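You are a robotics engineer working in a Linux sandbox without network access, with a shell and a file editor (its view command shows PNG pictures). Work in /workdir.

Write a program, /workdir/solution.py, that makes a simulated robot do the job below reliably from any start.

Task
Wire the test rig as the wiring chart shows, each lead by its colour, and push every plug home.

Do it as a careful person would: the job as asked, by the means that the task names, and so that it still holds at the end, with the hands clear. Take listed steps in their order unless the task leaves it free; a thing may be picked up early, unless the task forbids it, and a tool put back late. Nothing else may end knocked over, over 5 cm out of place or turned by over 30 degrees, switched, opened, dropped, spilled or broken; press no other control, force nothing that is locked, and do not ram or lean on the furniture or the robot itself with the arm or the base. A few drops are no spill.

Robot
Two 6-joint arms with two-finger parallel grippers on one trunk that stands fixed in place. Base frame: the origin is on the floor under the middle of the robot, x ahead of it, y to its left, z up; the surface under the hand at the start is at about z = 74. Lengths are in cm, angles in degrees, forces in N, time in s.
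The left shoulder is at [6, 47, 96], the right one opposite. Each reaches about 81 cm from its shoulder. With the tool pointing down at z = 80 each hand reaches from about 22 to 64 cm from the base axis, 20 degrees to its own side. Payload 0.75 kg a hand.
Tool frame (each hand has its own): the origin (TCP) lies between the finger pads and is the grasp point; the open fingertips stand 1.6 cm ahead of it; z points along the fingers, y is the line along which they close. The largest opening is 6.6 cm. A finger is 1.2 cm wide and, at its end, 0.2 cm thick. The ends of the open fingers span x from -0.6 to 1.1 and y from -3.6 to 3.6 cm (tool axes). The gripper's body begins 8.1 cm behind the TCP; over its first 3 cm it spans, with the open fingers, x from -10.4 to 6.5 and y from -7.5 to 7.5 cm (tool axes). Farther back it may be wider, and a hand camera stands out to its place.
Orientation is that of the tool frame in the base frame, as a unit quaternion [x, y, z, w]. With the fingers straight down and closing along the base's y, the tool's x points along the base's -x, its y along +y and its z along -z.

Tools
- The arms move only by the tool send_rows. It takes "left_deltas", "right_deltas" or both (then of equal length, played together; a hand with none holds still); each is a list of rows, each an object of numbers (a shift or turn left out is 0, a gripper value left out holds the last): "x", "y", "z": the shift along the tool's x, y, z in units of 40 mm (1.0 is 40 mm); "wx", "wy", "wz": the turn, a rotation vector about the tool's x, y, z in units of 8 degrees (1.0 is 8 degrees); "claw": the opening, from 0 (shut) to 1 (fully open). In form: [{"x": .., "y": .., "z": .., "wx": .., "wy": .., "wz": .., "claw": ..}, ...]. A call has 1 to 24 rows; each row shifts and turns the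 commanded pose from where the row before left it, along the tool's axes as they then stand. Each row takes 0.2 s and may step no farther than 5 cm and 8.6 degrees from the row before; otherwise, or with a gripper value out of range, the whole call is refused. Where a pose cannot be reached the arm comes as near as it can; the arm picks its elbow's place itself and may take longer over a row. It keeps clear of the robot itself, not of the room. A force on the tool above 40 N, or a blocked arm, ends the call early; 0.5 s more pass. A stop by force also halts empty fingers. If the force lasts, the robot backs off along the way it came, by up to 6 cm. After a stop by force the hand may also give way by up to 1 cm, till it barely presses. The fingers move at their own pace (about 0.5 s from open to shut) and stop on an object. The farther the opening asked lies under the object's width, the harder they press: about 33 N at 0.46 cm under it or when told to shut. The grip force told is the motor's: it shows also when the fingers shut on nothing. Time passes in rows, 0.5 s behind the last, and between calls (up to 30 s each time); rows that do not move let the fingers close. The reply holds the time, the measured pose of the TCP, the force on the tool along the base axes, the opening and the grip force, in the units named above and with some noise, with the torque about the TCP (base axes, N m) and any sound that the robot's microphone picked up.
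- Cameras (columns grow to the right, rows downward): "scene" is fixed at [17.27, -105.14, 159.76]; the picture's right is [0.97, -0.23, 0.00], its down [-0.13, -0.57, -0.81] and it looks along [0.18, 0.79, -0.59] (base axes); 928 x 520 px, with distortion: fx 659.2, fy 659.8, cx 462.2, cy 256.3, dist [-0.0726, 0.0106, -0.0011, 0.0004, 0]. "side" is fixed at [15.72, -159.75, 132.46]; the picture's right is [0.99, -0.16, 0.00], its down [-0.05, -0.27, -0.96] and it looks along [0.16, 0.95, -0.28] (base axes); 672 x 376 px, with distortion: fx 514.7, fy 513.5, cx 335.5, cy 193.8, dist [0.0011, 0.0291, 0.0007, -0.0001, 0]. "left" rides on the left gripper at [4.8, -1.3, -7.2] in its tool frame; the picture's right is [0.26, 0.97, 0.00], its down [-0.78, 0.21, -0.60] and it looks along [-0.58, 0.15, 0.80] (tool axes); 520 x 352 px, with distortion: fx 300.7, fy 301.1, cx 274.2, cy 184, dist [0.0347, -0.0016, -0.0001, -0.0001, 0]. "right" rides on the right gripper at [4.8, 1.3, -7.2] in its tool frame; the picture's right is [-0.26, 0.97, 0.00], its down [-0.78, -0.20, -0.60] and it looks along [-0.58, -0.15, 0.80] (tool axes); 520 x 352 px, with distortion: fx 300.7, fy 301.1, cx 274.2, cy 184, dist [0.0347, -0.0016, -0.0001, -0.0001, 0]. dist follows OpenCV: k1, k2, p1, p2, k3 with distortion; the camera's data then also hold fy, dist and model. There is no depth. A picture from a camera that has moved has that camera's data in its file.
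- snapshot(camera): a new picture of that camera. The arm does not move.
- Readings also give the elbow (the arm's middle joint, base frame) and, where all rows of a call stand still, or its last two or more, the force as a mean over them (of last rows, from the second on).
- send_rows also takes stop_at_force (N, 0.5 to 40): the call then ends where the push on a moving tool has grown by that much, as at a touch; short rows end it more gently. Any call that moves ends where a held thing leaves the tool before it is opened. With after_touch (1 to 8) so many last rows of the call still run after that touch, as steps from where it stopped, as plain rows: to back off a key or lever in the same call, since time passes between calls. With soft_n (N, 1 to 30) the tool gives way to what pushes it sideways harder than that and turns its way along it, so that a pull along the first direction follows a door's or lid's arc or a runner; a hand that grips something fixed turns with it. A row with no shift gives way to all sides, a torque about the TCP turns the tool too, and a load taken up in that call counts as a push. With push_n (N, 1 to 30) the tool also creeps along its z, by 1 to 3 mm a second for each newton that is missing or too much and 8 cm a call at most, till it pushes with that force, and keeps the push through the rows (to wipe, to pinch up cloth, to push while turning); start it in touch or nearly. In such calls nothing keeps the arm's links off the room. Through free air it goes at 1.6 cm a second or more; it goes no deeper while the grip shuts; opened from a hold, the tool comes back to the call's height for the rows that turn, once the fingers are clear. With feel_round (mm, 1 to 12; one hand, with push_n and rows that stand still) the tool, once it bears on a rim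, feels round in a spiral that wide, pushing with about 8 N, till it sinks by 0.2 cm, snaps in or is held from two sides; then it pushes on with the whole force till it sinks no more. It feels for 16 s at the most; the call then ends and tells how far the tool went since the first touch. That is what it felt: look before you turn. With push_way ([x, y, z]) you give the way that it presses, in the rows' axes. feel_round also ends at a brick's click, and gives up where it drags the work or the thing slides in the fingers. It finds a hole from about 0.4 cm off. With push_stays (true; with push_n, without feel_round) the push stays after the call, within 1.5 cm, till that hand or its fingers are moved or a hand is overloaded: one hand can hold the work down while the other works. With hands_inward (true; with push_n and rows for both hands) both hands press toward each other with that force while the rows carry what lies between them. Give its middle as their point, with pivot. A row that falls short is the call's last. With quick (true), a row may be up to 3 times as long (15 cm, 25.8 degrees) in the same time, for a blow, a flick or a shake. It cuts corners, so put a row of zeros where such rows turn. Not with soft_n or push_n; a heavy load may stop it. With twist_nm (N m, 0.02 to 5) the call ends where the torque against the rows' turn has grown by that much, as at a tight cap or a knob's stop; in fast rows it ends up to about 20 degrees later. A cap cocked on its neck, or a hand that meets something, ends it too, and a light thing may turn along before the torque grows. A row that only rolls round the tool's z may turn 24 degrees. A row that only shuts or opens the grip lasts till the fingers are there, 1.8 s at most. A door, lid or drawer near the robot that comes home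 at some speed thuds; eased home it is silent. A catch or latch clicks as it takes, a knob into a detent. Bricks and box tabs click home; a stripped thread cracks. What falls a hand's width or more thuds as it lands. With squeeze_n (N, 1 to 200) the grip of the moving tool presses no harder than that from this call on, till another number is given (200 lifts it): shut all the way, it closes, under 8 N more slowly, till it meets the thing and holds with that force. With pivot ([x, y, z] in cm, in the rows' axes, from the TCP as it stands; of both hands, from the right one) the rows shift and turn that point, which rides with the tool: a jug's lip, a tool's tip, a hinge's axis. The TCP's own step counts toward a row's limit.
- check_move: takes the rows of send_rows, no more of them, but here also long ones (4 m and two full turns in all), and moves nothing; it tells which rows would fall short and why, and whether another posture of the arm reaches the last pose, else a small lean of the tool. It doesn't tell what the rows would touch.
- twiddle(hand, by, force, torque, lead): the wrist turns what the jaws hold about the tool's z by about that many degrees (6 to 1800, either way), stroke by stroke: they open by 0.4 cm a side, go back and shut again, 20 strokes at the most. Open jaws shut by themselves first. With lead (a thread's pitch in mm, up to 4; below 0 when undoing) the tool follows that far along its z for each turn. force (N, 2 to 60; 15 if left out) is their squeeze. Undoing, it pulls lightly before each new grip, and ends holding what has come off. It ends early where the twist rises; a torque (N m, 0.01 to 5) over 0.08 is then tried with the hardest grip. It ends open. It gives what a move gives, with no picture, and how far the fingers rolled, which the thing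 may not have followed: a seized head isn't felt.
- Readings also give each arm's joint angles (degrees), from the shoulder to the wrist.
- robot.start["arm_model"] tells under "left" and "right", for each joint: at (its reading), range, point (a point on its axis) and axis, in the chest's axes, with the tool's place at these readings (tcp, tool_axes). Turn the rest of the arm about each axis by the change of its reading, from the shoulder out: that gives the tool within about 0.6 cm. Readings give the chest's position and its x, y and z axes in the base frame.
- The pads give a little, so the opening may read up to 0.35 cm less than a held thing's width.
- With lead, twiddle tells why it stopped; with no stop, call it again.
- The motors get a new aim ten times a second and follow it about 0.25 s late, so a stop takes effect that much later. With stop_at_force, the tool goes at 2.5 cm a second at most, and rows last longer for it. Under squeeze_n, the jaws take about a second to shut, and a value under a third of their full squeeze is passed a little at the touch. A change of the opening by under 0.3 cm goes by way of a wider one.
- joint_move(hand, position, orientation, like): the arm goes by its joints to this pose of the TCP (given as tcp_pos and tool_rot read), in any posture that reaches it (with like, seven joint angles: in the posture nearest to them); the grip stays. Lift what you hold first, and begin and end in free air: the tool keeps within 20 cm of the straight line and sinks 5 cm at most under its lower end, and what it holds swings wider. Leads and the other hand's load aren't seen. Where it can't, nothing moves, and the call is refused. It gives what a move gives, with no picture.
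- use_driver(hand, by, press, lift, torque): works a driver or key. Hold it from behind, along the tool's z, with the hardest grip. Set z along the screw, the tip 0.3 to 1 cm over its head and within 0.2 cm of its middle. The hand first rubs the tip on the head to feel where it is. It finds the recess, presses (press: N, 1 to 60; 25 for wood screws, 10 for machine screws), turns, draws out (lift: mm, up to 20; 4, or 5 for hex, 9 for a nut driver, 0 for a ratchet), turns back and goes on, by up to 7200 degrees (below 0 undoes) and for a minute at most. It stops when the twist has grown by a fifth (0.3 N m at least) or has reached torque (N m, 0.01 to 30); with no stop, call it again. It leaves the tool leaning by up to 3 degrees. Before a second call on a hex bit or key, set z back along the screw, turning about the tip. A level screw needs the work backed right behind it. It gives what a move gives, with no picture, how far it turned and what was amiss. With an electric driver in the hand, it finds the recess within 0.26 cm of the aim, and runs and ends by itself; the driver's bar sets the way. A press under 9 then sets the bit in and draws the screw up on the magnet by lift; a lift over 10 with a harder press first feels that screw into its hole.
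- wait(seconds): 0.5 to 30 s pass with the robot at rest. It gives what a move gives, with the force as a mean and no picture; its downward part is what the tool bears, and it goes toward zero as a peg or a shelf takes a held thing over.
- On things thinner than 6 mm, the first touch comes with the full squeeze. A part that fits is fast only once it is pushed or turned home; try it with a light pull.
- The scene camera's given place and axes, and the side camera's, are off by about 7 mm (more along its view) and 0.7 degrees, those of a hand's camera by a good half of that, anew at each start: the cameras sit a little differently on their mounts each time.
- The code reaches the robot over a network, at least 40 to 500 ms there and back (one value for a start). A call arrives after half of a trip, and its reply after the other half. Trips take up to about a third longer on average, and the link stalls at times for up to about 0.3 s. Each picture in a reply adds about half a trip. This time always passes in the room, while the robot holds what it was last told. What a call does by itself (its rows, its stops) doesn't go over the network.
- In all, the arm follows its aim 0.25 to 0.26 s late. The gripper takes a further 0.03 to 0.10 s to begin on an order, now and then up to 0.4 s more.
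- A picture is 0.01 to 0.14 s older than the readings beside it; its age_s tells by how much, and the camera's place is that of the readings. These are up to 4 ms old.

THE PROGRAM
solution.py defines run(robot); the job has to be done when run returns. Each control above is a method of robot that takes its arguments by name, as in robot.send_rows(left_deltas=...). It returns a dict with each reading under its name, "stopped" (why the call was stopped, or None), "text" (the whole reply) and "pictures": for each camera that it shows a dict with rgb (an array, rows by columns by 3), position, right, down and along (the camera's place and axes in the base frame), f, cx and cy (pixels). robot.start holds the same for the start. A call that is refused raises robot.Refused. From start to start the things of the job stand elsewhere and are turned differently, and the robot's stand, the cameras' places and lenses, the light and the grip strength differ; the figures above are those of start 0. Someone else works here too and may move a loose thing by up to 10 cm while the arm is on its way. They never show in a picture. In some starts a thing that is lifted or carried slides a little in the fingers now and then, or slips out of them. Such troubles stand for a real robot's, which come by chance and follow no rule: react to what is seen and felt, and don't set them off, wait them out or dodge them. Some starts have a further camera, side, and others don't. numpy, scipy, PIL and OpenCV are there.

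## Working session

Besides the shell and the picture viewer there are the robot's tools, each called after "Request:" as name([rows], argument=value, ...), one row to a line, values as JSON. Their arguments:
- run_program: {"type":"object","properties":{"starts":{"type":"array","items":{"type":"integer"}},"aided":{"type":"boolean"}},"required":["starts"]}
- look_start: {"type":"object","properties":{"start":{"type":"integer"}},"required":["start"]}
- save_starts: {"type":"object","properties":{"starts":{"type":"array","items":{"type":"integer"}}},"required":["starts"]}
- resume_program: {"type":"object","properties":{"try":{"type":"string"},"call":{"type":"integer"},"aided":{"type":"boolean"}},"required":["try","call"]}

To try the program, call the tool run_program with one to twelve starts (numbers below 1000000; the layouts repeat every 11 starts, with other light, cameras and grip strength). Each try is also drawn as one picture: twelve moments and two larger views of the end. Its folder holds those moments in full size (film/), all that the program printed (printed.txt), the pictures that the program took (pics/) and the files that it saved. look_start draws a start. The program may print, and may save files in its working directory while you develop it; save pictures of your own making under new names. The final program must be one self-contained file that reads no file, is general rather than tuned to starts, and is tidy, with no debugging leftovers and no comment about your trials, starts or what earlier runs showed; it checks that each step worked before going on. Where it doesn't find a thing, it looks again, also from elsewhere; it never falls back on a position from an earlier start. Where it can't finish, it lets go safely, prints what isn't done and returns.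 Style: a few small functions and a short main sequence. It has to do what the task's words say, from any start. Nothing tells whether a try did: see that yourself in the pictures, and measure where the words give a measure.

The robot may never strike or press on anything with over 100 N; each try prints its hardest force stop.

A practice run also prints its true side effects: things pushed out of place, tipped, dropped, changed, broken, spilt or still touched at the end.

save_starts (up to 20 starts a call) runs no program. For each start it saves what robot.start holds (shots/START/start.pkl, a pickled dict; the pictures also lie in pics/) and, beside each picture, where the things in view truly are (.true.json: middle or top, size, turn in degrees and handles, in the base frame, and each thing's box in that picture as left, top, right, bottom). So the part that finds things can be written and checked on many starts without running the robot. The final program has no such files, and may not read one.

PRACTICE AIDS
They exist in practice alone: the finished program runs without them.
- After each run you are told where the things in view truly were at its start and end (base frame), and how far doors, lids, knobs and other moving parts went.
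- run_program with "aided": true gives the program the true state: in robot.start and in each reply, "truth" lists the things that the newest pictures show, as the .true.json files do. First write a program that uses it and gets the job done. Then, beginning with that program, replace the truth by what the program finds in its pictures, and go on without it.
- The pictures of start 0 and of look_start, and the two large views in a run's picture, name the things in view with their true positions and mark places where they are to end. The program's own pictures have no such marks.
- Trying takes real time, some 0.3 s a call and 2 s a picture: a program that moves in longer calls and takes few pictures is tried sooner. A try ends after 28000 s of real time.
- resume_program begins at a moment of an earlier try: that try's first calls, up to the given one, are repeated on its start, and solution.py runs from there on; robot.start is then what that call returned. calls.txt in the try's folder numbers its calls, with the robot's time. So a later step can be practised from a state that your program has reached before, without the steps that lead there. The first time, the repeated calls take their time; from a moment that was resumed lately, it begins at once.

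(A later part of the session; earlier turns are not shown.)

```bash
cd /workdir && sed -n 1,480p src/d_job.py
```

```text
# ---------------------------------------------------------------- what is known

CELL = 0.125
CELLS = grid(np.arange(-30, 0, CELL), np.arange(-56, 60, CELL), [0.35]).reshape(round(30 / CELL), -1, 3)


class Job:
    """The wiring, the sockets that are done, and where the loose plugs and the cables were last seen."""

    def __init__(self, robot):
        self.arms = [Arm(robot, "left"), Arm(robot, "right")]
        self.wiring, self.done, self.gaps, self.plugs, self.fresh = {}, set(), {}, [], []
        self.table = np.full((len(COLOURS), *CELLS.shape[:2]), 0.2, np.float32)
        self.setbacks, self.parked, self.last_seen, self.least_quality = Counter(), set(), {}, 0.42

    def heard(self, sound):
        return sum(arm.sounds[sound] for arm in self.arms)

    def sockets(self, colour):
        return [socket for socket, wanted in self.wiring.items() if wanted == colour]

    def open_sockets(self, colour=None):
        return [socket for socket, wanted in self.wiring.items() if socket not in self.done and colour in (None, wanted)]

    def anchors(self, colour):
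        return [seated(socket) for socket in self.sockets(colour) if socket in self.done]

    def loose(self, colour):
        return [plug for plug in self.plugs if plug.colour == colour]

    def unseen(self):
        """The open sockets of leads that have a plug unaccounted for."""
        return [socket for socket in self.open_sockets()
                if len(self.loose(self.wiring[socket])) < len(self.open_sockets(self.wiring[socket]))]

    def forget(self, plug):
        self.last_seen[plug.colour] = plug.pose
        self.plugs = [other for other in self.plugs if other is not plug]

    def disturb(self):
        """Notes that a hand is about to touch the leads, so that what was measured no longer counts."""
        self.gaps, self.fresh = {}, []

    def park(self, arm):
        if arm not in self.parked:
            berth = tool_pose((-24, 38 * arm.sign, 22))
            arm.travel(berth)
            if arm.flipped:
                arm.unwind(berth)
            self.parked.add(arm)

    def go(self, arm, target, opening=FULL_OPENING):
        """Takes an empty hand somewhere, with the other out of its way."""
        for other in self.arms:
            if other is not arm or arm.flipped:
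                self.park(other)
        self.parked.discard(arm)
        arm.travel(target, claw=opening)

    def glance(self, arm):
        """Takes a picture and refines the arm's calibration; gives it whole, and without fingers and seated plugs."""
        picture = arm.picture()
        picture.maps = colour_maps(arm.past_fingers(picture))
        seats = [carry(seated(socket), plug_hull(socket.kind)) for socket in self.done]
        view = arm.past_fingers(picture).without(np.linalg.inv(picture.pose), seats)
        arm.register(view)
        picture.pose = view.pose
        return picture, view

    def look(self, arm):
        """Notes how the seated plugs sit and where the loose ones lie."""
        picture, view = self.glance(arm)
        shown = shows_well(view, CELLS)
        self.table[:, shown] = colours_in(view, CELLS[shown])
        for socket in list(self.done):
            gap = socket_gap(arm.past_fingers(picture), socket, self.wiring[socket])
            if gap == np.inf:
                print(f"The plug has come out of {socket.name}")
                note("GONE", socket.name)
                self.done.discard(socket)
                self.last_seen[self.wiring[socket]] = seated(socket, 3)
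            elif gap is not None:
                self.gaps[socket] = gap
        for colour, kind in {self.wiring[socket]: socket.kind for socket in self.open_sockets()}.items():
            self.remember(view, colour, find_plugs(view, colour, kind, self.least_quality))
        return view

    def remember(self, view, colour, found):
        kept = [old for old in self.loose(colour) if all(distance(old.pose, new.pose) > 2.2 for new in found)
                and not shows_well(view, carry(old.pose, plug_hull(old.kind))).all()]
        self.last_seen.update((colour, old.pose) for old in self.loose(colour)
                              if all(distance(old.pose, other.pose) > 2.2 for other in found + kept))
        ranked = sorted(found + kept, key=lambda plug: -plug.quality - 0.25 * (plug.view is view))
        self.plugs = [plug for plug in self.plugs if plug.colour != colour] + ranked[:len(self.open_sockets(colour))]

    def colours_at(self, points):
        """How much each point of the table looked like each lead's colour when it was last seen."""
        return np.array([on_map(layer, points) for layer in self.table])


def on_map(layer, points):
    return sample(layer, (points[..., :2] - CELLS[0, 0, :2])[..., ::-1] / CELL)


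def plug_hull(kind):
    return np.r_[body_corners(kind), grid([-BODY / 2 - RELIEF], (-0.3, 0.3), (-0.3, 0.3))]


def shows_well(view, points):
    sight = view.pose[:3, 3] - points
    return view.sees(view.project(points)) & (np.hypot(sight[..., 0], sight[..., 1]) < 1.1 * sight[..., 2])


def colours_in(view, points):
    pixels = view.project(points)
    return np.array([sample(view.maps[colour], pixels) for colour in (*HUES, "surely white")])


def trace_cable(job, plug):
    """Follows a plug's cable; gives its length from the plug's middle, its frame and any lead that covers it there."""
    own, bends, ahead = COLOURS.index(plug.colour), np.linspace(-24, 24, 9), np.array([0.5, 1.0, 1.5, 2.0])
    point, yaw, trail = carry(plug.pose, (-1.8, 0, 0))[:2], heading(plug.pose), []
    for length in np.arange(2.3, 22, 0.5):
        ways = np.radians(yaw + bends)
        probes = point - ahead[:, None] * np.c_[np.cos(ways), np.sin(ways)][:, None]
        shown = job.colours_at(probes)
        score = np.maximum(shown[own], 0.5 * shown.max(0)).mean(1) - 0.003 * abs(bends)
        best = score.argmax()
        beside = point + np.outer((-0.8, 0.8), (-np.sin(ways[best]), np.cos(ways[best])))
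        if score[best] < 0.3 or (length > 3 and job.colours_at(beside)[own].min() > 0.6):
            break
        point, yaw, here = probes[best, 0], yaw + bends[best], shown[:, best, 0]
        cover = COLOURS[here.argmax()] if here.max() > 0.5 > here[own] else None
        trail.append((length, shift(*point) @ turn("z", yaw - bends[best] / 2), cover))
    return trail


# ---------------------------------------------------------------- getting to know the place

def calibrate(job, arm):
    """Lets a hand learn its errors from its own fingers and from the rig's sockets."""
    for lean in (0, 8, -8):
        arm.forget()
        pictures = []
        for x, y, z, yaw, tilt in ((-16, 15, 12, -10, 20), (-13, 21, 9, -10, 28), (-16, 28, 12, 10, 12), (-13, 34, 9, 10, 16)):
            job.go(arm, tool_pose((x, y * arm.sign, z), yaw, tilt + lean))
            pictures.append(arm.picture())
        mounted = arm.learn_mount(pictures)
        if sum(arm.register(arm.past_fingers(picture)) for picture in pictures) >= 3 and mounted:
            return
    raise Mishap(f"the {arm.side} hand's camera doesn't make out the rig")


def read_chart(job):
    """Reads the colour for each socket from the chart, from more places until it makes sense."""
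    votes = {socket: Counter() for socket in SOCKETS}
    for arm in reversed(job.arms):
        for yaw in (-15, 0, -30):
            job.go(arm, tool_pose((-16, 6 * arm.sign, 24), yaw * arm.sign, 66))
            for socket, colour in zip(SOCKETS, symbol_colours(arm.past_fingers(arm.picture()))):
                votes[socket].update([colour] if colour else [])
            wiring = {socket: max(tally, key=tally.get) for socket, tally in votes.items() if tally}
            pairs = Counter((colour, socket.kind) for socket, colour in wiring.items())
            note("chart", list(wiring.values()))
            if len(wiring) == len(SOCKETS) and set(pairs.values()) == {2} and len(pairs) == len(set(wiring.values())):
                return wiring
    raise Mishap("the wiring chart can't be read")


def posts(job):
    """The places from which the hands look over the table."""
    return [(arm, x, y * arm.sign) for arm in job.arms[::-1] for x, ys in ((-24, (8, 24, 40)), (-14, (40, 24, 8))) for y in ys]


def survey(job, places, turned=0):
    for arm, x, y in places:
        job.go(arm, tool_pose((x, y, 17), turned - 10 * arm.sign, 0))
        job.look(arm)
    note("survey", " ".join("%s(%.0f,%.0f,%d)" % (p.colour[:2], *p.pose[:2, 3], heading(p.pose)) + "?" * int(p.quality < 0.6) for p in job.plugs), "missing", len(job.unseen()))


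def search(job):
    """Has a quick look for plugs that have gone missing, where they are likeliest."""
    likely = [job.last_seen.get(job.wiring[socket], seated(socket, 5)) for socket in job.unseen()]
    for post in sorted(posts(job), key=lambda post: min(distance(shift(post[1] + 5, post[2]), place) for place in likely)
                       + 12 * (post[0] in job.parked))[:2]:
        if job.unseen():
            survey(job, [post])


# ---------------------------------------------------------------- grips

# A grip's place along the lead, the tool's lean, and whether the hand faces the plug's nose.
Grip = namedtuple("Grip", "along tilt facing")
TILTS = (21, 17, 26, 12, 31, 35, 39, 42)
HOVER, SPARE = 4.0, 1.1
UNDER_PLUG = np.concatenate([grid(along, (-half, 0, half), np.arange(0.3, 3.9, 0.5))
                             for along, half in ((np.arange(-BODY, 0, 0.5), 0.8), ((-3.3, -3.8), 0.35))])
HAND = np.array([(x, y * np.interp(x, (-10.4, -2.5, 2.5, 6.5), (2.5, 7.5, 7.5, 3.5)), -8.1)
                 for x, y in grid(np.linspace(-10.4, 6.5, 14), np.linspace(-1, 1, 9))])


def on_cable(grip):
    return grip.along < -BODY / 2


def thickness(kind, along):
    return CABLE_WIDTH + 0.2 if along < -BODY / 2 else MAKES[kind].width


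def footing(plug):
    """The frame of a plug's underside; one that lies nearly flat is taken to lie on the table."""
    x, y, z = plug.pose[:3, 3] - (0, 0, MAKES[plug.kind].height / 2)
    if z < 0.3 and abs(dip(plug.pose)) < 7:
        return shift(x, y) @ turn("z", heading(plug.pose))
    middle = shift(*plug.pose[:3, 3]) @ turn("z", heading(plug.pose)) @ turn("y", dip(plug.pose))
    return shift(z=max(0.2 - z, 0)) @ middle @ shift(z=-MAKES[plug.kind].height / 2)


def grasp_pose(foot, grip, above=0.0):
    """The tool's pose with the fingertips on both sides of a lead, just over its underside."""
    sine, cosine = np.sin(np.radians(grip.tilt)), np.cos(np.radians(grip.tilt))
    height = TIP_Z * cosine + TIP_BACK * sine + (0.0 if on_cable(grip) else 0.22)
    stance = shift(z=above) @ foot @ shift(grip.along) @ turn("z", 180 * grip.facing)
    return stance @ tool_pose((0.3 * cosine - 1.45 * sine, 0, height), 0, grip.tilt)


def usual_hold(kind, grip):
    """A plug's pose in the tool's frame after an exact grasp."""
    return np.linalg.solve(grasp_pose(np.eye(4), grip), shift(z=MAKES[kind].height / 2))


def within_fingers(tool, opening, points):
    """Whether any of these points lies in a finger or between the two."""
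    x, y, z = carry(np.linalg.inv(tool), points).T
    front, back = finger_corners(opening, 1, TIP_Z - z)
    return ((z < TIP_Z) & (x > front[0] - 0.2) & (x < back[0] + 0.2) & (abs(y) < back[1] + 0.2)).any()


def overhung(sockets, points):
    """How likely these points are to lie under the plugs of these sockets, or under the start of their cables."""
    x, y = points[:, :2].T
    under = [abs(y - socket.y) < np.interp(x, (-8, -4), (2.0, 0.9)) for socket in sockets]
    return np.mean(np.any(under, axis=0) * np.interp(x, (-10, -5), (0, 1)))


def fits(job, arm, tool, opening, twist=80):
    """Whether the arm reaches a pose, with its hand clear of the table, the devices and the plugs in them."""
    x, y, z = carry(tool, np.concatenate([HAND, *finger_solids(opening)])).T
    for _, middle, width, height, _, _ in DEVICES:
        if ((x > -0.15) & (abs(y - middle) < width / 2 + 1) & (z < height + 1.4)).any():
            return False
    for socket in job.done:
        if abs(socket.y - tool[1, 3]) < 8 and within_fingers(tool, opening, UNDER_PLUG + (0, socket.y, 0)):
            return False
    return z.min() > -0.2 and abs(heading(tool @ turn("y", 180))) < 150 and arm.margin(tool, twist) > 3


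def can_grasp(job, arm, foot, kind, grip):
    return all(fits(job, arm, grasp_pose(foot, grip, above), thickness(kind, grip.along) + SPARE) for above in (0, HOVER))


def can_insert(job, arm, socket, hold):
    return arm.sign * socket.y > -13 and fits(job, arm, seated(socket, -0.2) @ np.linalg.inv(hold), MAKES[socket.kind].width)


def nearer_first(job, y):
    return sorted(job.arms, key=lambda arm: -arm.sign * y)


def direct_grip(job, foot, socket, along):
    """An arm and a grip that can take a plug from this place right into the socket, or None."""
    for droop, tilt, arm in product((8, 0), TILTS, nearer_first(job, foot[1, 3] + socket.y)):
        grip = Grip(along, tilt, False)
        if (all(can_insert(job, arm, socket, usual_hold(socket.kind, grip) @ turn("y", -pitch)) for pitch in {droop, 0})
                and can_grasp(job, arm, foot, socket.kind, grip)):
            return arm, grip
    return None


def any_grip(job, foot, kind, along):
    """An arm and a grip that can at least pick a lead up, to lay it down better, or None."""
    tilts = (2, 10, 18, 26) if along < -BODY / 2 else (16, 8, 26, 34)
    for facing, tilt, arm in product((False, True), tilts, nearer_first(job, foot[1, 3])):
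        if can_grasp(job, arm, foot, kind, Grip(along, tilt, facing)):
            return arm, Grip(along, tilt, facing)
    return None


def strays(job, plug, points, views):
    """For each colour, which of these points show it, other than on the plug itself and as far as the views agree."""
    least = np.array([0.4 if colour == "white" else 0.6 for colour in COLOURS])[:, None]
    shown = np.where(views[0].sees(views[0].project(points)), colours_in(views[0], points), job.colours_at(points)) > least
    for view in views[1:]:
        shown[:len(HUES)] &= (colours_in(view, points)[:len(HUES)] > 0.3) | ~view.sees(view.project(points))
    into_plug = np.linalg.inv(plug.pose)
    eye, points = carry(into_plug, views[0].pose[:3, 3]), carry(into_plug, points)
    shown[COLOURS.index(plug.colour)] &= beside_body(points, eye, plug.kind, 0.2)
    shown[-1] &= beside_body(points - (1.5, 0, 0), eye - (1.5, 0, 0), plug.kind, 0) | (points[:, 0] < 0.6)
    return shown


def crowding(job, plug, foot, along, views):
    """For each lead, how much of it is in the way where the fingers come down, and between them."""
    make, loose = MAKES[plug.kind], along < -BODY / 2
    side = (CABLE_WIDTH if loose else make.width) / 2
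    landing = grid(along + np.linspace(-0.66, 0.66, 5), np.outer((1, -1), side + np.array([0.25, 0.5, 0.8])), (0.2, 1.1, 2.0))
    if loose:
        between = grid(along + np.arange(-pull_back(along) - 1, 1.3, 0.4), (-0.3, 0.3), (0.3, 1.3))
    else:
        between = grid(along + np.linspace(-0.7, 0.7, 5), side * np.array([-0.7, 0, 0.7]), make.height + np.array([0.2, 1.0]))
    shown = strays(job, plug, carry(foot, np.r_[landing, between]), views)
    own = shown[COLOURS.index(plug.colour)]
    own &= np.r_[(abs(landing[:, 1]) > 0.65) & (landing[:, 2] < 0.5 + (not loose)), np.zeros(len(between), bool)]
    weights = np.r_[np.where(abs(landing[:, 1]) > side + 0.7, 0.3, 1), np.ones(len(between))]
    top = carry(foot, grid(along + np.linspace(-0.6, 0.6, 5), side * np.array([-0.5, 0, 0.5]), [make.height]))
    hidden = 0 if loose or plug.colour == "white" else (colours_in(views[0], top)[COLOURS.index(plug.colour)] < 0.25).sum()
    itself = weights @ own + 0.7 * hidden + 6 * crossed(job, plug, foot, along, views[0])
    return shown @ weights + itself * (np.array(COLOURS) == plug.colour)


def crossed(job, plug, foot, along, view):
    """Whether the lead's own other half runs across it near this place."""
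    side = thickness(plug.kind, along) / 2 + 0.5
    flanks = grid((-side, side), along + np.arange(-2.6, 2.7, 0.2), [0.3])[:, [1, 0, 2]]
    return strays(job, plug, carry(foot, flanks), [view])[COLOURS.index(plug.colour)].reshape(2, -1).any(1).all()


def blocked(job, plug, foot, along):
    """Whether a finger would come down on another loose plug."""
    side = (CABLE_WIDTH if along < -BODY / 2 else MAKES[plug.kind].width) / 2 + SPARE / 2 + 0.15
    tips = carry(foot, grid(along + np.array([-0.5, 0, 0.5]), (-side, side), [0.6]))
    return any((abs(carry(np.linalg.inv(other.pose), tips)) < body_corners(other.kind).max(0) + (0.1, 0.1, 1)).all(1).any()
               for other in job.plugs if other is not plug)


def nose_covered(job, plug):
    points = carry(plug.pose, grid(np.arange(0.4, BODY / 2 + MAKES[plug.kind].nose, 0.25), (-0.95, -0.3, 0.3, 0.95), (0.6, 1.4)))
    return strays(job, plug, points, [plug.view]).any(0).sum() > 2 or overhung(job.done, points) > 0.1


def pull_back(along):
    """How far a cable that is gripped there is drawn back before it is lifted."""
    return min(1 - along, 6.0)


def lift_height(along):
    return 2.5 - 0.6 * along


# ---------------------------------------------------------------- planning

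# A clean grip takes no other cable along; a direct one takes the plug right into its socket.
# A plan with a goal only lays the plug there, out of another lead's way.
Plan = namedtuple("Plan", "cost plug socket foot arm grip clean direct goal")
SPOTS = grid(np.arange(-28.0, 0), np.arange(-49.0, 56)).reshape(28, -1, 2)
# The cost of each pair of places, from right to left, for a lead's left and right plug.
SPACING = np.interp(SPOTS[0, :, 1, None] - SPOTS[0, :, 1], (0, 4, 5, 8, 20, 100), (3, 0.4, 0, 0, 1.5, 5))


def socket_for(job, plug):
    """The plug's socket; the two ends of a lead keep their order from left to right."""
    sockets = job.open_sockets(plug.colour)
    ends = [other.pose[1, 3] for other in job.loose(plug.colour)]
    if len(ends) < 2:
        return min(sockets, key=lambda socket: abs(socket.y - plug.pose[1, 3]))
    return sockets[0] if plug.pose[1, 3] >= np.mean(ends) else sockets[-1]


def hooking(job, plug, strands, y):
    """The harm in taking a plug from this y over the cables of these sockets, when its own cable lies under them."""
    goal, (left, right) = socket_for(job, plug).y, job.sockets(plug.colour)
    beyond = [abs(goal - strand.y) for strand in strands if (y - strand.y) * (goal - strand.y) < 0]
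    return 0.1 * max(beyond, default=0) * (1 + (left.y - right.y) / 15)


def shadowing(spots, sockets):
    """The harm that plugs in these sockets do to a loose one that lies close before them (0 to 1)."""
    lanes = [np.interp(abs(spots[..., 1] - socket.y), (2.2, 4.2), (1, 0)) for socket in sockets]
    return np.interp(spots[..., 0], (-14, -7), (0, 1)) * np.max([0 * spots[..., 0], *lanes], axis=0)


def rate_hold(job, plug, views, foot, along):
    """The cost of gripping a lead at this place, and whether that would take no other cable along."""
    cage = grid(along + np.array([-1.2, -0.3, 0.6]), np.array([-0.5, 0, 0.5]) * (thickness(plug.kind, along) + SPARE), [0])
    cost = job.setbacks[plug.colour, round(along / 3)] + 3 * blocked(job, plug, foot, along)
    cost += 6 * overhung(job.done, carry(foot, cage))
    crowds = crowding(job, plug, foot, along, views)
    crowd, fixed = crowds.sum(), sum(each for each, colour in zip(crowds, COLOURS) if job.anchors(colour))
    cost += 6 * crowd / (crowd + 5) if along < -BODY / 2 else min(0.3 * crowd, 0.6 + 0.04 * crowd) + np.interp(fixed, (3, 12), (0, 1))
    return cost, crowd < 2.5 + 2 * job.setbacks[plug.colour]


def holds_to_try(job, plug, views, by_cable):
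    """Places to grip a plug or its cable, each with its cost and whether it is clean, the cheapest first."""
    trail, anchors = trace_cable(job, plug) if by_cable else [], job.anchors(plug.colour)
    places = [(extra, footing(plug), along) for along, extra in ((-0.4, 0), (-0.8, 0.3), (0.1, 0.3), (0.5, 0.7))]
    places += [(2.4 + 0.06 * length, frame @ shift(length), -length) for length, frame, _ in trail[2:-3] if length < 17
               and all(10 < distance(shift(z=lift_height(-length)) @ frame, anchor) < CABLE_LENGTH - length for anchor in anchors)]
    holds = []
    for extra, foot, along in places:
        covers = {cover for length, _, cover in trail if length > -along} - {None}
        extra += sum(hooking(job, plug, set(job.sockets(cover)) & job.done, plug.pose[1, 3]) for cover in covers)
        cost, clean = rate_hold(job, plug, views, foot, along)
        holds.append((cost + extra, along, foot, clean))
    return sorted(holds, key=lambda hold: hold[0])


def plan_for(job, plug, views, goal=None):
    """The best way to get a plug to its socket, or out of the way to a goal on the table; None if there is none."""
    socket, best = socket_for(job, plug), None
    for cost, along, foot, clean in holds_to_try(job, plug, views, by_cable=goal is None):
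        if best and cost > best.cost:
            break
        direct = direct_grip(job, foot, socket, along) if clean and along > -BODY / 2 and goal is None else None
        way = direct or (any_grip(job, foot, plug.kind, along) if clean or goal is None else None)
        cost += 0.8 * (not direct and along > -BODY / 2)
        if way and (not best or cost < best.cost):
            best = Plan(cost, plug, socket, foot, *way, clean, bool(direct), goal)
    return best


@cache
def inside_loop(left, right):
    """How far each spot lies inside the loop of a lead that is plugged into these sockets."""
    half, angles = (left.y - right.y) / 2, np.linspace(0, np.pi, 15)
    depth = 1.03 * np.sqrt(max(CABLE_LENGTH ** 2 / 4 - half ** 2, 1))
    bow = np.c_[-BODY - RELIEF - depth * np.sin(angles) ** 0.8, right.y + half * (1 + np.cos(angles))]
    loop = np.r_[[(10, left.y)], bow, [(10, right.y)]].astype(np.float32)
    return np.array([[cv2.pointPolygonTest(loop, spot, True) for spot in row] for row in SPOTS.tolist()], np.float32)


def burial(job, colour, plug):
    """For each spot, the harm that a lead will do to another's plug lying there, by covering or enclosing it."""
    strands = job.sockets(colour)
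    inside, tail = inside_loop(*strands), carry(plug.pose, (-12, 0, 0))[:2]
    trails = SPOTS + np.multiply.outer((0, 4, 8), unit(tail - (SPOTS + plug.pose[:2, 3]) / 2))
    enclosed = np.interp(sample(inside, (trails - SPOTS[0, 0])[..., ::-1]).max(0), (-2, 1), (0, 1))
    return (np.maximum(np.interp(abs(inside), (1.8, 4), (1.6, 0)), 2.4 * shadowing(SPOTS, job.open_sockets(colour)))
            + enclosed * (0.1 + 0.35 * hooking(job, plug, strands, np.mean([socket.y for socket in strands]))))


def lies_over(job, upper, lower):
    """Whether one lead shows in a gap of another's cable."""
    over, under = (job.table[COLOURS.index(colour)] for colour in (upper, lower))
    thin = under - cv2.blur(under, (13, 13))
    radii, angles = grid((0.7, 1.0, 1.4), np.linspace(0, np.pi, 24)).T
    points, ways = CELLS[over > 0.6][:, None, :2], (radii * [np.cos(angles), np.sin(angles)]).T
    return ((on_map(thin, points + ways) > 0.45) & (on_map(thin, points - ways) > 0.45)).any(1).sum() > 5


def dragging(job, colour, later):
    """The harm that a lead does to a later one that lies on it, by dragging it along."""
    way = max(abs(socket_for(job, plug).y - plug.pose[1, 3]) for plug in job.loose(colour))
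    return lies_over(job, later, colour) * (0.5 + 0.05 * way)


def spot_of(plug):
    return np.unravel_index(np.linalg.norm(SPOTS - plug.pose[:2, 3], axis=2).argmin(), SPOTS.shape[:2])


def moving_costs(job, plug):
    """For each spot, the cost of getting a plug out of the way by laying it there."""
    way, x, y = SPOTS - plug.pose[:2, 3], SPOTS[..., 0], SPOTS[..., 1]
    others = np.delete(job.table, COLOURS.index(plug.colour), 0).max(0)
    costs = np.interp(np.linalg.norm(way, axis=2), (2, 3, 12, 20, 21), (2, 0.45, 0.8, 3, 99)) + 0.05 * np.maximum(-way[..., 0], 0)
    span = np.max([np.linalg.norm(SPOTS - (-BODY - RELIEF, socket.y), axis=2) for socket in job.sockets(plug.colour)], axis=0)
    costs += 0.4 * job.setbacks[plug.colour, "moved"] + 0.06 * np.maximum(span - max(span[spot_of(plug)], CABLE_LENGTH - 8), 0)
    costs += 0.5 * min((cost for cost, _, _, clean in holds_to_try(job, plug, [plug.view], by_cable=False) if clean), default=99)
    passed = on_map(cv2.GaussianBlur(others, (0, 0), 1.3 / CELL), SPOTS - np.multiply.outer((0, 0.3, 0.6), way))
    costs += 25 * passed[0] + 12 * passed[1:].max(0) + 2.4 * shadowing(SPOTS, job.done)
    costs += 2 * sum((y - socket.y) * (plug.pose[1, 3] - socket.y) < 0 for socket in job.done) + 99 * ((x > -6) | (x < -20))
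    costs[spot_of(plug)] = 0
    return costs


class Forecast:
    """What each order of wiring the leads would cost, with the plugs that are in the way laid aside first."""
```

```bash
cd /workdir && sed -n 480,960p src/d_job.py
```

```text
    """What each order of wiring the leads would cost, with the plugs that are in the way laid aside first."""

    def __init__(self, job):
        colours = sorted({plug.colour for plug in job.plugs})
        self.ends = {colour: sorted(job.loose(colour), key=lambda plug: -plug.pose[1, 3]) for colour in colours}
        self.moving = {colour: np.array([moving_costs(job, plug) for plug in ends]) for colour, ends in self.ends.items()}
        self.harm = {(first, later): np.array([burial(job, first, plug) for plug in self.ends[later]])
                     for first, later in permutations(colours, 2)}
        drag = {pair: dragging(job, *pair) for pair in self.harm}
        costs = {(colour, frozenset(earlier)): self.arrange(colour, earlier)[0] + sum(drag[first, colour] for first in earlier)
                 for colour in colours for count in range(len(colours)) for earlier in combinations(set(colours) - {colour}, count)}
        totals = sorted((sum(costs[colour, frozenset(order[:turn])] for turn, colour in enumerate(order)), order)
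                        for order in permutations(colours) if order)
        self.regret = {order[0]: total - totals[0][0] for total, order in reversed(totals)}
        self.order = {order[0]: order for _, order in reversed(totals)}

    def arrange(self, colour, earlier):
        """The cost and the spots for a lead's plugs to wait at, side by side, while these leads are wired."""
        costs = self.moving[colour] + sum(self.harm[first, colour] for first in earlier)
        by_y = costs.min(1)
        total = by_y[0] if len(costs) == 1 else by_y[0][:, None] + by_y[1] + SPACING
        columns = np.unravel_index(total.argmin(), total.shape)
        return total.min(), [(each[:, column].argmin(), column) for each, column in zip(costs, columns)]

    def in_the_way(self, first):
        """The plugs to lay aside before this lead is wired, each with its goal; of a pair, the one that makes room."""
        order = self.order[first]
        for turn, colour in enumerate(order[1:], 1):
            ends, spots = self.ends[colour], self.arrange(colour, order[:turn])[1]
            moves = [(plug, SPOTS[spot]) for plug, spot in zip(ends, spots) if spot != spot_of(plug)]
            if any(harm[spot_of(plug)] - harm[spot] > 0.9 for plug, spot, harm in zip(ends, spots, self.harm[first, colour])):
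                yield moves[0 if sum(goal[1] - plug.pose[1, 3] for plug, goal in moves) > 0 else -1]


def best_plan(job):
    """The plug to go on with: a lead that is begun is finished first, and none is buried without need."""
    forecast, choices = Forecast(job), []
    for plug in job.plugs:
        socket, y = socket_for(job, plug), plug.pose[1, 3]
        rank = -2.0 if job.anchors(plug.colour) else forecast.regret[plug.colour]
        rank += sum(1.5 * ((y - twin.pose[1, 3]) * (socket.y - twin.pose[1, 3]) < 0) + 1.5 * shadowing(twin.pose[:2, 3], [socket])
                    for twin in job.loose(plug.colour) if twin is not plug)
        choices.append((rank + 0.01 * abs(socket.y - y) + job.setbacks[plug.colour], plug))
    best = (np.inf, None)
    for rank, plug in sorted(choices, key=lambda choice: choice[0]):
        plan = plan_for(job, plug, [plug.view]) if rank < best[0] else None
        if plan and rank + 0.6 * plan.cost + 0.3 * (plan.arm in job.parked) < best[0]:
            best = rank + 0.6 * plan.cost + 0.3 * (plan.arm in job.parked), plan
    plan = best[1]
    note("regret", " ".join("%s%.1f" % (c[:2], r) for c, r in forecast.regret.items()), plan and " ".join(c[:2] for c in forecast.order[plan.plug.colour]))
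    clearing = forecast.in_the_way(plan.plug.colour) if plan and plan.direct else []
    return next(filter(None, (plan_for(job, plug, [plug.view], goal) for plug, goal in clearing)), plan)


def clutter(job, plug, places):
    """How much of other leads there is around each of these places for a plug."""
    shown, itself = job.table.copy(), [plug.pose @ shift(along) for along in np.arange(-2, 2.6, 0.5)]
    for frame in itself + [frame for _, frame, _ in trace_cable(job, plug)]:
        shown[COLOURS.index(plug.colour), np.linalg.norm(CELLS[..., :2] - frame[:2, 3], axis=2) < 1.0] = 0
    around = np.r_[grid(np.arange(-2.5, 3.1, 0.5), np.arange(-2.25, 2.3, 0.5), [0]), grid(np.arange(-6, -2.9, 0.5), (-0.5, 0.5), [0])]
    return on_map(cv2.blur(shown.max(0), (3, 3)), around @ places[:, :3, :3].transpose(0, 2, 1) + places[:, None, :3, 3]).mean(1)


def tipped_pose(job, plan, place, roll):
    """The tool's pose that tips a held plug so far over at this place, or None if the arm can't."""
    axis = shift(z=MAKES[plan.plug.kind].height / 2)
    tool = grasp_pose(place @ axis @ turn("x", roll) @ np.linalg.inv(axis), plan.grip, 1.1)
    return tool if fits(job, plan.arm, tool, plan.arm.opening + 1.4, twist=105) else None


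def free_place(job, plan, start, reach, roll):
    """A clear place within reach of start to lay a held lead's plug down, if possible one that leads on to its socket."""
    plug, grip = plan.plug, plan.grip
    yaws = [yaw for yaw in range(-60, 61, 20) if abs(yaw - heading(start)) < 100]
    yaws += [heading(start) - np.sign(heading(start)) * turned for turned in (0, 45, 90)]
    x, y, yaw = grid(np.arange(-21, -5.9, 1.5), np.arange(-48, 52, 1.5), yaws).T
    if plan.goal is not None and not roll:
        x, y, yaw = grid(*plan.goal[:, None], yaws).T
    places = np.array([shift(*spot[:2]) @ turn("z", spot[2]) for spot in zip(x, y, yaw)])
    held, tail = (((np.linalg.inv(start) @ places @ shift(along))[:, :2, 3] - (along, 0)) for along in (grip.along, grip.along - 10))
    moved = np.linalg.norm(held, axis=1)
    costs = 25 * clutter(job, plug, places) + 0.07 * moved + 0.3 * np.maximum(3 - moved, 0) + 0.025 * abs(y - plan.socket.y)
    costs += 0.03 * np.linalg.norm(tail, axis=1) + 0.08 * np.maximum(-tail[:, 0], 0) + 0.003 * abs(yaw)
    costs += 2.4 * shadowing(places[:, :2, 3], job.done)
    best = (np.inf, start)
    for index in [index for index in np.argsort(costs) if moved[index] < reach][:1500]:
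        place, cost = places[index], costs[index]
        if cost > best[0]:
            break
        lifted = shift(z=lift_height(grip.along)) @ place @ shift(grip.along)
        if (all(distance(lifted, anchor) < CABLE_LENGTH - 5 + grip.along for anchor in job.anchors(plug.colour))
                and (not roll or tipped_pose(job, plan, place, roll) is not None) and can_grasp(job, plan.arm, place, plug.kind, grip)):
            onward = all(direct_grip(job, shift(1.5, side) @ place, plan.socket, -0.4) for side in (-2, 2))
            best = min(best, (cost + 0.25 * reach * (not onward), place), key=lambda each: each[0])
    return best[1]


# ---------------------------------------------------------------- handling the plugs

def aimed(target, yaw, tilt, ahead):
    """The tool's pose that has a target at this place in the tool's frame."""
    return tool_pose(target, yaw, tilt) @ shift(*-np.array(ahead))


def look_down(job, arm, place, aside=0.0):
    """Looks at a plug's place and its cable from as steeply above as the arm can."""
    target = carry(place, (-3.5, 0, 0))
    outward = np.degrees(np.arctan2(*(target - arm.shoulder)[1::-1]))
    stances = [aimed(target, yaw + aside, tilt, ahead) for tilt in (-10, 0, 10, 20, 30, 40)
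               for ahead in ((-6, 0, 17), (-5, 0, 13)) for yaw in (0, outward)]
    job.go(arm, next((stance for stance in stances if arm.margin(stance) > 3), stances[-1]))
    job.fresh.append(job.look(arm))


def survey_plan(job, plan):
    """Looks from above until the best plan rests on a fresh and steep view; gives that plan, or None."""
    for _ in range(4):
        if not plan or (plan.plug.view in job.fresh and shows_well(plan.plug.view, plan.plug.pose[:3, 3])):
            return plan
        plug = plan.plug
        look_down(job, nearer_first(job, plug.pose[1, 3] + 5 * plan.arm.sign)[0], plug.pose, 20 * np.sin(7 * job.setbacks[plug.colour]))
        if not any(other.view is job.fresh[-1] and distance(other.pose, plug.pose) < 2.2 for other in job.loose(plug.colour)):
            job.forget(plug)
            job.setbacks[plug.colour] += 0.15
        plan = best_plan(job)
    return None


def cable_near(view, colour, foot, along):
    """The place to grip a cable that was expected here, as a view from right over it shows it; or None."""
    aside, yaw = grid(np.arange(-1.2, 1.25, 0.1), np.arange(-30, 31, 5)).T
    feet = np.array([foot @ shift(along, y) @ turn("z", angle) @ shift(-along) for y, angle in zip(aside, yaw)])
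    lines = grid((-0.12, 0.12, -0.5, 0.5), along + np.linspace(-1.4, 1.4, 9), [0.3])[:, [1, 0, 2]]
    shown = colours_in(view, np.array([carry(each, lines) for each in feet]))[COLOURS.index(colour)].reshape(len(feet), 2, -1).mean(2)
    score = shown @ (1, -0.5) - 0.1 * abs(aside) - 0.002 * abs(yaw)
    return feet[score.argmax()] if score.max() > 0.35 else None


def look_close(job, plan):
    """Looks at a plug or its cable from where it will be gripped; gives the plan that follows, or None."""
    plug, grip = plan.plug, plan.grip
    target = carry(plan.foot, (grip.along, 0, 0.3)) if on_cable(grip) else plug.pose[:3, 3]
    stance = pose(grasp_pose(plan.foot, grip)[:3, :3], target) @ shift(1, 0, -7.4)
    job.go(plan.arm, shift(z=max(5.6 - stance[2, 3], 0)) @ stance)
    _, view = job.glance(plan.arm)
    found = cable_near(view, plug.colour, plan.foot, grip.along) if on_cable(grip) else plug_in_depth(view, plug)
    if found is None:
        job.fresh.clear()
        plan = None
    elif on_cable(grip):
        note("cable", step_between(plan.foot @ shift(grip.along), found @ shift(grip.along)) * (57, 57, 57, 1, 1, 1), rate_hold(job, plug, [view], found, grip.along))
        as_thought = rate_hold(job, plug, [view], found, grip.along)[1] or not plan.clean
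        plan = plan._replace(foot=found) if as_thought and can_grasp(job, plan.arm, found, plug.kind, grip) else None
    else:
        job.forget(plug)
        job.plugs.append(plug._replace(pose=found))
        plan = plan_for(job, job.plugs[-1], [plug.view, view], plan.goal)
        if plan and on_cable(plan.grip):
            return look_close(job, plan)
    if not plan:
        note("doubt", plug.colour, grip)
        job.setbacks.update({plug.colour: 0.15, (plug.colour, round(grip.along / 3)): 0.8})
    return plan


def descend(job, plan):
    """Brings the half-open fingers down on both sides of a plug or its cable."""
    arm, tool = plan.arm, grasp_pose(plan.foot, plan.grip)
    job.go(arm, shift(z=HOVER) @ tool, thickness(plan.plug.kind, plan.grip.along) + SPARE)
    job.disturb()
    for above in (2.4, 1.0, 0.0):
        arm.move(shift(z=above) @ tool, pace=0.8 if above else 0.4)
    for _ in range(3):
        short = arm.tool[2, 3] - tool[2, 3]
        if short < 0.22 or arm.force[2] > 7:
            break
        arm.move(tool, pace=0.4)
    note("down", arm.tool[:3, 3] - tool[:3, 3], arm.force)
    if short > 0.5:
        raise Mishap("a finger came down on something")
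    if arm.force[2] > 9:
        arm.move(shift(z=0.08) @ arm.tool)


def pick(job, plan):
    """Grips a plug or its cable and draws it out from under other cables; gives the plug's pose in the tool's frame."""
    arm, plug, grip, foot = plan.arm, plan.plug, plan.grip, plan.foot
    width = thickness(plug.kind, grip.along)
    descend(job, plan)
    hold = usual_hold(plug.kind, grip)
    hold[[0, 2], 3] = np.linalg.solve(arm.tool, plug.pose)[[0, 2], 3]
    arm.grip(0)
    while on_cable(grip) and arm.opening < 0.12 and foot[2, 3] < 1.5:
        foot = shift(z=1) @ foot
        arm.move(grasp_pose(foot, grip), claw=width + SPARE, pace=0.4)
        arm.grip(0)
    note("grip", arm.opening, width, arm.force, foot[2, 3])
    if arm.opening < 0.12:
        raise Mishap("the fingers shut on nothing")
    if on_cable(grip) and arm.opening > width + 0.2:
        raise Mishap("the fingers caught more than the cable")
    job.forget(plug)
    back = grasp_pose(foot @ shift(-pull_back(min(grip.along, -2.5))), grip, 0.8)
    if (on_cable(grip) or nose_covered(job, plug)) and fits(job, arm, back, arm.opening):
        note("back")
        arm.move(grasp_pose(foot, grip, 0.3), back, pace=1.0)
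    return hold


def holds_plug(arm, kind):
    return -0.23 < arm.opening - MAKES[kind].width < 0.05


def on_its_side(arm, kind):
    make = MAKES[kind]
    return make.width != make.height and not holds_plug(arm, kind) and arm.opening > make.height - 0.3


def check_hold(job, arm, plug, hold):
    """Looks how the plug sits between the fingers now."""
    camera = arm.tool_in_camera()
    view = job.glance(arm)[0].without(camera, finger_solids(arm.opening, [-arm.sign])[:1], 2)
    found = held_plug(view, plug, camera @ hold)
    change = step_between(camera @ hold, found)
    note("hold", np.degrees(change[:3]), change[3:], arm.opening)
    return np.linalg.solve(camera, found)


def workable_hold(job, arm, socket, hold):
    """The hold to aim by: a plug that the hand can't bring level goes in slightly tipped. None if it is too far off."""
    tip = shift(BODY / 2 + MAKES[socket.kind].nose)
    holds = (hold @ tip @ turn("y", pitch) @ np.linalg.inv(tip) for pitch in (0, 3, -3, 6, -6, 9, -9))
    return next((each for each in holds if can_insert(job, arm, socket, each)), None)


def insert(arm, socket, hold, aside, above):
    """Leads a held plug's nose into a socket and pushes until it snaps home; tells whether it did.

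    It comes in from above and from the side away from the shoulder, so that no joint has to reverse.
    """
    nose, outward, snaps = MAKES[socket.kind].nose, np.sign(socket.y - arm.shoulder[1]), arm.sounds["snap"]

    def at(depth, out=0.0, up=0.0):
        return shift(y=aside + out * outward) @ seated(socket, nose - depth, above + up) @ np.linalg.inv(hold)

    for depth, out, up in ((-1.7, 0.55, 0.6), (-1.1, 0.3, 0.4), (-0.6, 0.12, 0.25), (-0.25, 0, 0.15)):
        arm.move(at(depth, out, up), pace=1.2)
    log = [arm.tool[:3, 3] - at(-0.25, 0, 0.15)[:3, 3]]
    arm.move(at(0, 0, 0.12), at(0.25), pace=0.15, push=3)
    for force in (6, 8, 10, 13, 17, 20, 21, 23):
        depth = (arm.tool @ hold)[0, 3] + BODY / 2 + nose
        log += [force, (arm.tool @ hold @ shift(BODY / 2 + nose))[:3, 3] - (0, socket.y, SOCKET_Z)]
        if force > 6 and depth < 0.025 * force:
            break
        arm.move(at(min(depth + 0.45, nose + 0.15)), pace=0.2, push=force)
        if arm.sounds["snap"] > snaps:
            arm.move(at(nose))
            note("IN", (aside, above), *log)
            return True
    note("MISS", (aside, above), *log)
    arm.move(at(-2.4), pace=0.8)
    return False


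def plug_in(job, plan, hold):
    """Brings a held plug to its socket and tries around the hole until it goes in; tells whether it did."""
    arm, socket, colour = plan.arm, plan.socket, plan.plug.colour
    waiting = seated(socket, MAKES[socket.kind].nose + 3.0, 2.5)
    backdrop = -8 * np.sign(socket.y) if LOOKALIKES.get(colour) == socket.face else 0
    height = TRAVEL_HEIGHT if job.anchors(colour) else TRAVEL_HEIGHT + 4
    for tries in (((0, 0), (0, 0.15)), ((-0.2, 0), (0.2, 0)), ((0, -0.2), (0, 0.35)), ((-0.35, 0.1), (0.35, 0.1))):
        if not holds_plug(arm, socket.kind):
            return False
        arm.travel(shift(y=backdrop) @ waiting @ np.linalg.inv(hold), height)
        hold, height = check_hold(job, arm, plan.plug, hold), 0
        aim = workable_hold(job, arm, socket, hold)
        if aim is None or not holds_plug(arm, socket.kind):
            return False
        if backdrop:
            arm.move(waiting @ np.linalg.inv(aim))
            job.glance(arm)
        if any(insert(arm, socket, aim, *offset) for offset in tries):
            return True
    return False


def let_go(arm):
    """Opens the fingers just enough and takes them out and away."""
    arm.grip(min(arm.opening + 1.4, FULL_OPENING))
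    arm.move(arm.tool @ shift(z=-2.6), pace=1.5)
    arm.move(shift(-2.0, 0, 2.8) @ arm.tool, pace=1.5, claw=FULL_OPENING)


def roll_for(job, plan):
    """How far to tip a plug that is held by the wrong faces; a twisted cable allows only one way, so the ways take turns."""
    arm, plug = plan.arm, plan.plug
    if on_cable(plan.grip) or not on_its_side(arm, plug.kind) or not (plan.clean or arm.opening < MAKES[plug.kind].width):
        return 0
    job.setbacks[plug.colour, "rolled"] += 1
    return 55 * (-1) ** job.setbacks[plug.colour, "rolled"]


def lay_down(job, plan):
    """Lays a held lead's plug down in a clear place, not far off if another cable may come along; gives that place."""
    arm, grip, roll = plan.arm, plan.grip, roll_for(job, plan)
    held = arm.tool @ np.linalg.inv(grasp_pose(np.eye(4), grip))
    start, low = shift(*held[:2, 3]) @ turn("z", heading(held)), on_cable(grip) or held[2, 3] < 2
    sure = plan.clean and not on_cable(grip) and arm.opening < MAKES[plan.plug.kind].width + 0.05
    place = free_place(job, plan, start, 60 if sure or not low else 9, roll)
    note("lay", start[:2, 3], heading(start), place[:2, 3], heading(place))
    if on_cable(grip):
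        height = lift_height(grip.along)
        arm.move(grasp_pose(start, grip, height), grasp_pose(place @ shift(-0.3 * grip.along), grip, height - 1), pace=1.5)
    elif low and distance(start, place) < 9:
        arm.move(grasp_pose(start, grip, 1.0), grasp_pose(place, grip, 1.0), pace=1.2)
    else:
        arm.travel(grasp_pose(place, grip, 3))
    ways = [tipped_pose(job, plan, place, share * roll) for share in (1, 0.8, -1, -0.8) if roll]
    tipped = next((way for way in ways if way is not None), None)
    if tipped is None:
        arm.move(grasp_pose(place, grip, 0.7 if on_cable(grip) else 0.25), pace=1.2)
    else:
        note("ROLL", arm.opening, roll, [way is not None for way in ways])
        arm.move(shift(z=1) @ tipped, tipped, pace=1.2)
    let_go(arm)
    return place


def carry_out(job, plan):
    """Takes a plug to its socket, or else lays it down where the next try is easier."""
    note("DO", plan.arm.side, plan.grip, plan.clean, plan.direct, plan.cost, plan.plug.colour, plan.plug.pose[:3, 3], heading(plan.plug.pose), dip(plan.plug.pose), "" if plan.goal is None else ("CLEAR", plan.goal))
    colour = plan.plug.colour
    hold = pick(job, plan)
    if plan.direct and plug_in(job, plan, hold):
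        job.done.add(plan.socket)
        job.setbacks[colour] = job.setbacks[colour, 0] = 0
        let_go(plan.arm)
        job.look(plan.arm)
        return
    job.last_seen[colour] = place = lay_down(job, plan)
    if plan.goal is None:
        job.setbacks[colour, 0] *= 0.5 if on_cable(plan.grip) else 1
        job.setbacks.update({colour: 0.3 if plan.direct else 0.1, (colour, round(plan.grip.along / 3)): 0.4})
    else:
        job.setbacks[colour, "moved"] += 1
    look_down(job, plan.arm, place)


def press_home(job, socket, gap):
    """Grips a plug that has worked loose in its socket and pushes it in again."""
    job.done.discard(socket)
    ways = [(arm, usual_hold(socket.kind, Grip(-0.4, tilt, False))) for tilt in TILTS for arm in nearer_first(job, socket.y)]
    arm, hold = next((way for way in ways if can_insert(job, way[0], socket, way[1])), ways[-1])
    tool = seated(socket, gap) @ np.linalg.inv(hold)
    job.go(arm, shift(-1, 0, HOVER) @ tool, MAKES[socket.kind].width + SPARE)
    job.disturb()
    for above in (1.2, 0):
        arm.move(shift(z=above) @ tool, pace=0.8)
    arm.grip(0)
    note("PRESS", socket.name, gap, arm.opening)
    if arm.opening > 0.8:
        job.done.add(socket)
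        for force, share in ((6, 0.5), (10, 1), (14, 1), (0, 1)):
            arm.move(shift(share * gap + 0.015 * force) @ tool, pace=0.3, push=force)
    let_go(arm)
    job.look(arm)


def recover(job):
    """Puts down whatever the hands hold and gets them clear."""
    for arm in set(job.arms) - job.parked:
        for step in (put_down, let_go, job.look):
            try:
                step(arm)
            except Mishap as mishap:
                print(f"Trouble with the {arm.side} hand: {mishap}")


def put_down(arm):
    tool = arm.tool
    if 0.12 < arm.opening < 2.4 and tool[2, 3] > 5.5 and arm.reply[arm.side + "_grip_force"] > 10:
        back = shift(min(-9 - tool[0, 3], 0)) @ tool
        arm.move(back, shift(z=2.6 - tool[2, 3]) @ back, pace=1.5)


def carefully(job, step, *arguments):
    """Does one step; after a mishap the hands are emptied and clear. Tells whether it went without one."""
    try:
        step(job, *arguments)
        return True
    except Mishap as mishap:
        print("Trouble:", mishap)
        note("MISHAP", mishap)
        recover(job)
        return False


def attempt(job, plan):
    """Looks again at what a plan rests on, and gets on with one plug."""
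    plan = survey_plan(job, plan)
    plan = plan and look_close(job, plan)
    snaps = job.heard("snap")
    if plan and not carefully(job, carry_out, plan):
        job.setbacks.update({plan.plug.colour: 0.3, (plan.plug.colour, round(plan.grip.along / 3)): 1.2})
        if job.heard("snap") > snaps:
            job.done.add(plan.socket)


def wire_up(job):
    """Works through the plugs, looking for those that go missing, ever less choosily."""
    searches, missing = [(0, 0.42), (0, 0.42), (20, 0.35), (-20, 0.28), (10, 0.2)], len(job.unseen())
    for step in range(60):
        if not job.open_sockets() or max(arm.reply["time_s"] for arm in job.arms) > TIME_LIMIT:
            return
        if job.plugs and len(job.unseen()) > missing:
            carefully(job, search)
        plan = best_plan(job)
        while not plan and searches:
            turned, job.least_quality = searches.pop(0)
            job.plugs = []
            carefully(job, survey, posts(job), turned)
            plan = best_plan(job)
        if not plan:
            return
        missing, pops = len(job.unseen()), job.heard("pop")
        note("PLAN", step, plan.plug.colour, plan.socket.name, np.round(plan.plug.pose[:2, 3]), "t", round(max(a.reply["time_s"] for a in job.arms)), round(time.process_time()))
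        if not carefully(job, attempt, plan):
            job.setbacks[plan.plug.colour] += 0.3
        if job.heard("pop") > pops:
            note("POP")
            inspect(job)


def measure_gap(job, socket):
    arm = nearer_first(job, socket.y + 0.1)[0]
    for aside, yaw in ((-2.2, 0), (0, 25), (0, -25)):
        if socket in job.done and socket not in job.gaps:
            job.go(arm, aimed((-1.5, socket.y + aside, SOCKET_Z), yaw, 14, (-4, 0, 10)))
            job.look(arm)


def inspect(job):
    """Measures how each plug sits and presses home any that isn't seen to be so; tells whether all were."""
    for socket in SOCKETS:
        carefully(job, measure_gap, socket)
    gaps = {socket: job.gaps.get(socket, 0.25) for socket in SOCKETS if socket in job.done}
    note("gaps", np.array(list(gaps.values())))
    loose = [socket for socket, gap in gaps.items() if gap > (0.3 if job.setbacks[socket] else 0.16)]
    for socket in loose:
        job.setbacks[socket] += 1
        carefully(job, press_home, socket, gaps[socket])
    return not loose and not job.open_sockets()


def run(robot):
    job = Job(robot)
    try:
        for arm in job.arms:
            calibrate(job, arm)
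        job.wiring = read_chart(job)
        for _ in range(4):
            wire_up(job)
            if inspect(job):
                break
    except Mishap as mishap:
        print("Stopped:", mishap)
    for arm in job.arms:
        carefully(job, Job.park, arm)
    for socket in SOCKETS:
        if socket not in job.done:
            print("Not wired:", socket.name)
```

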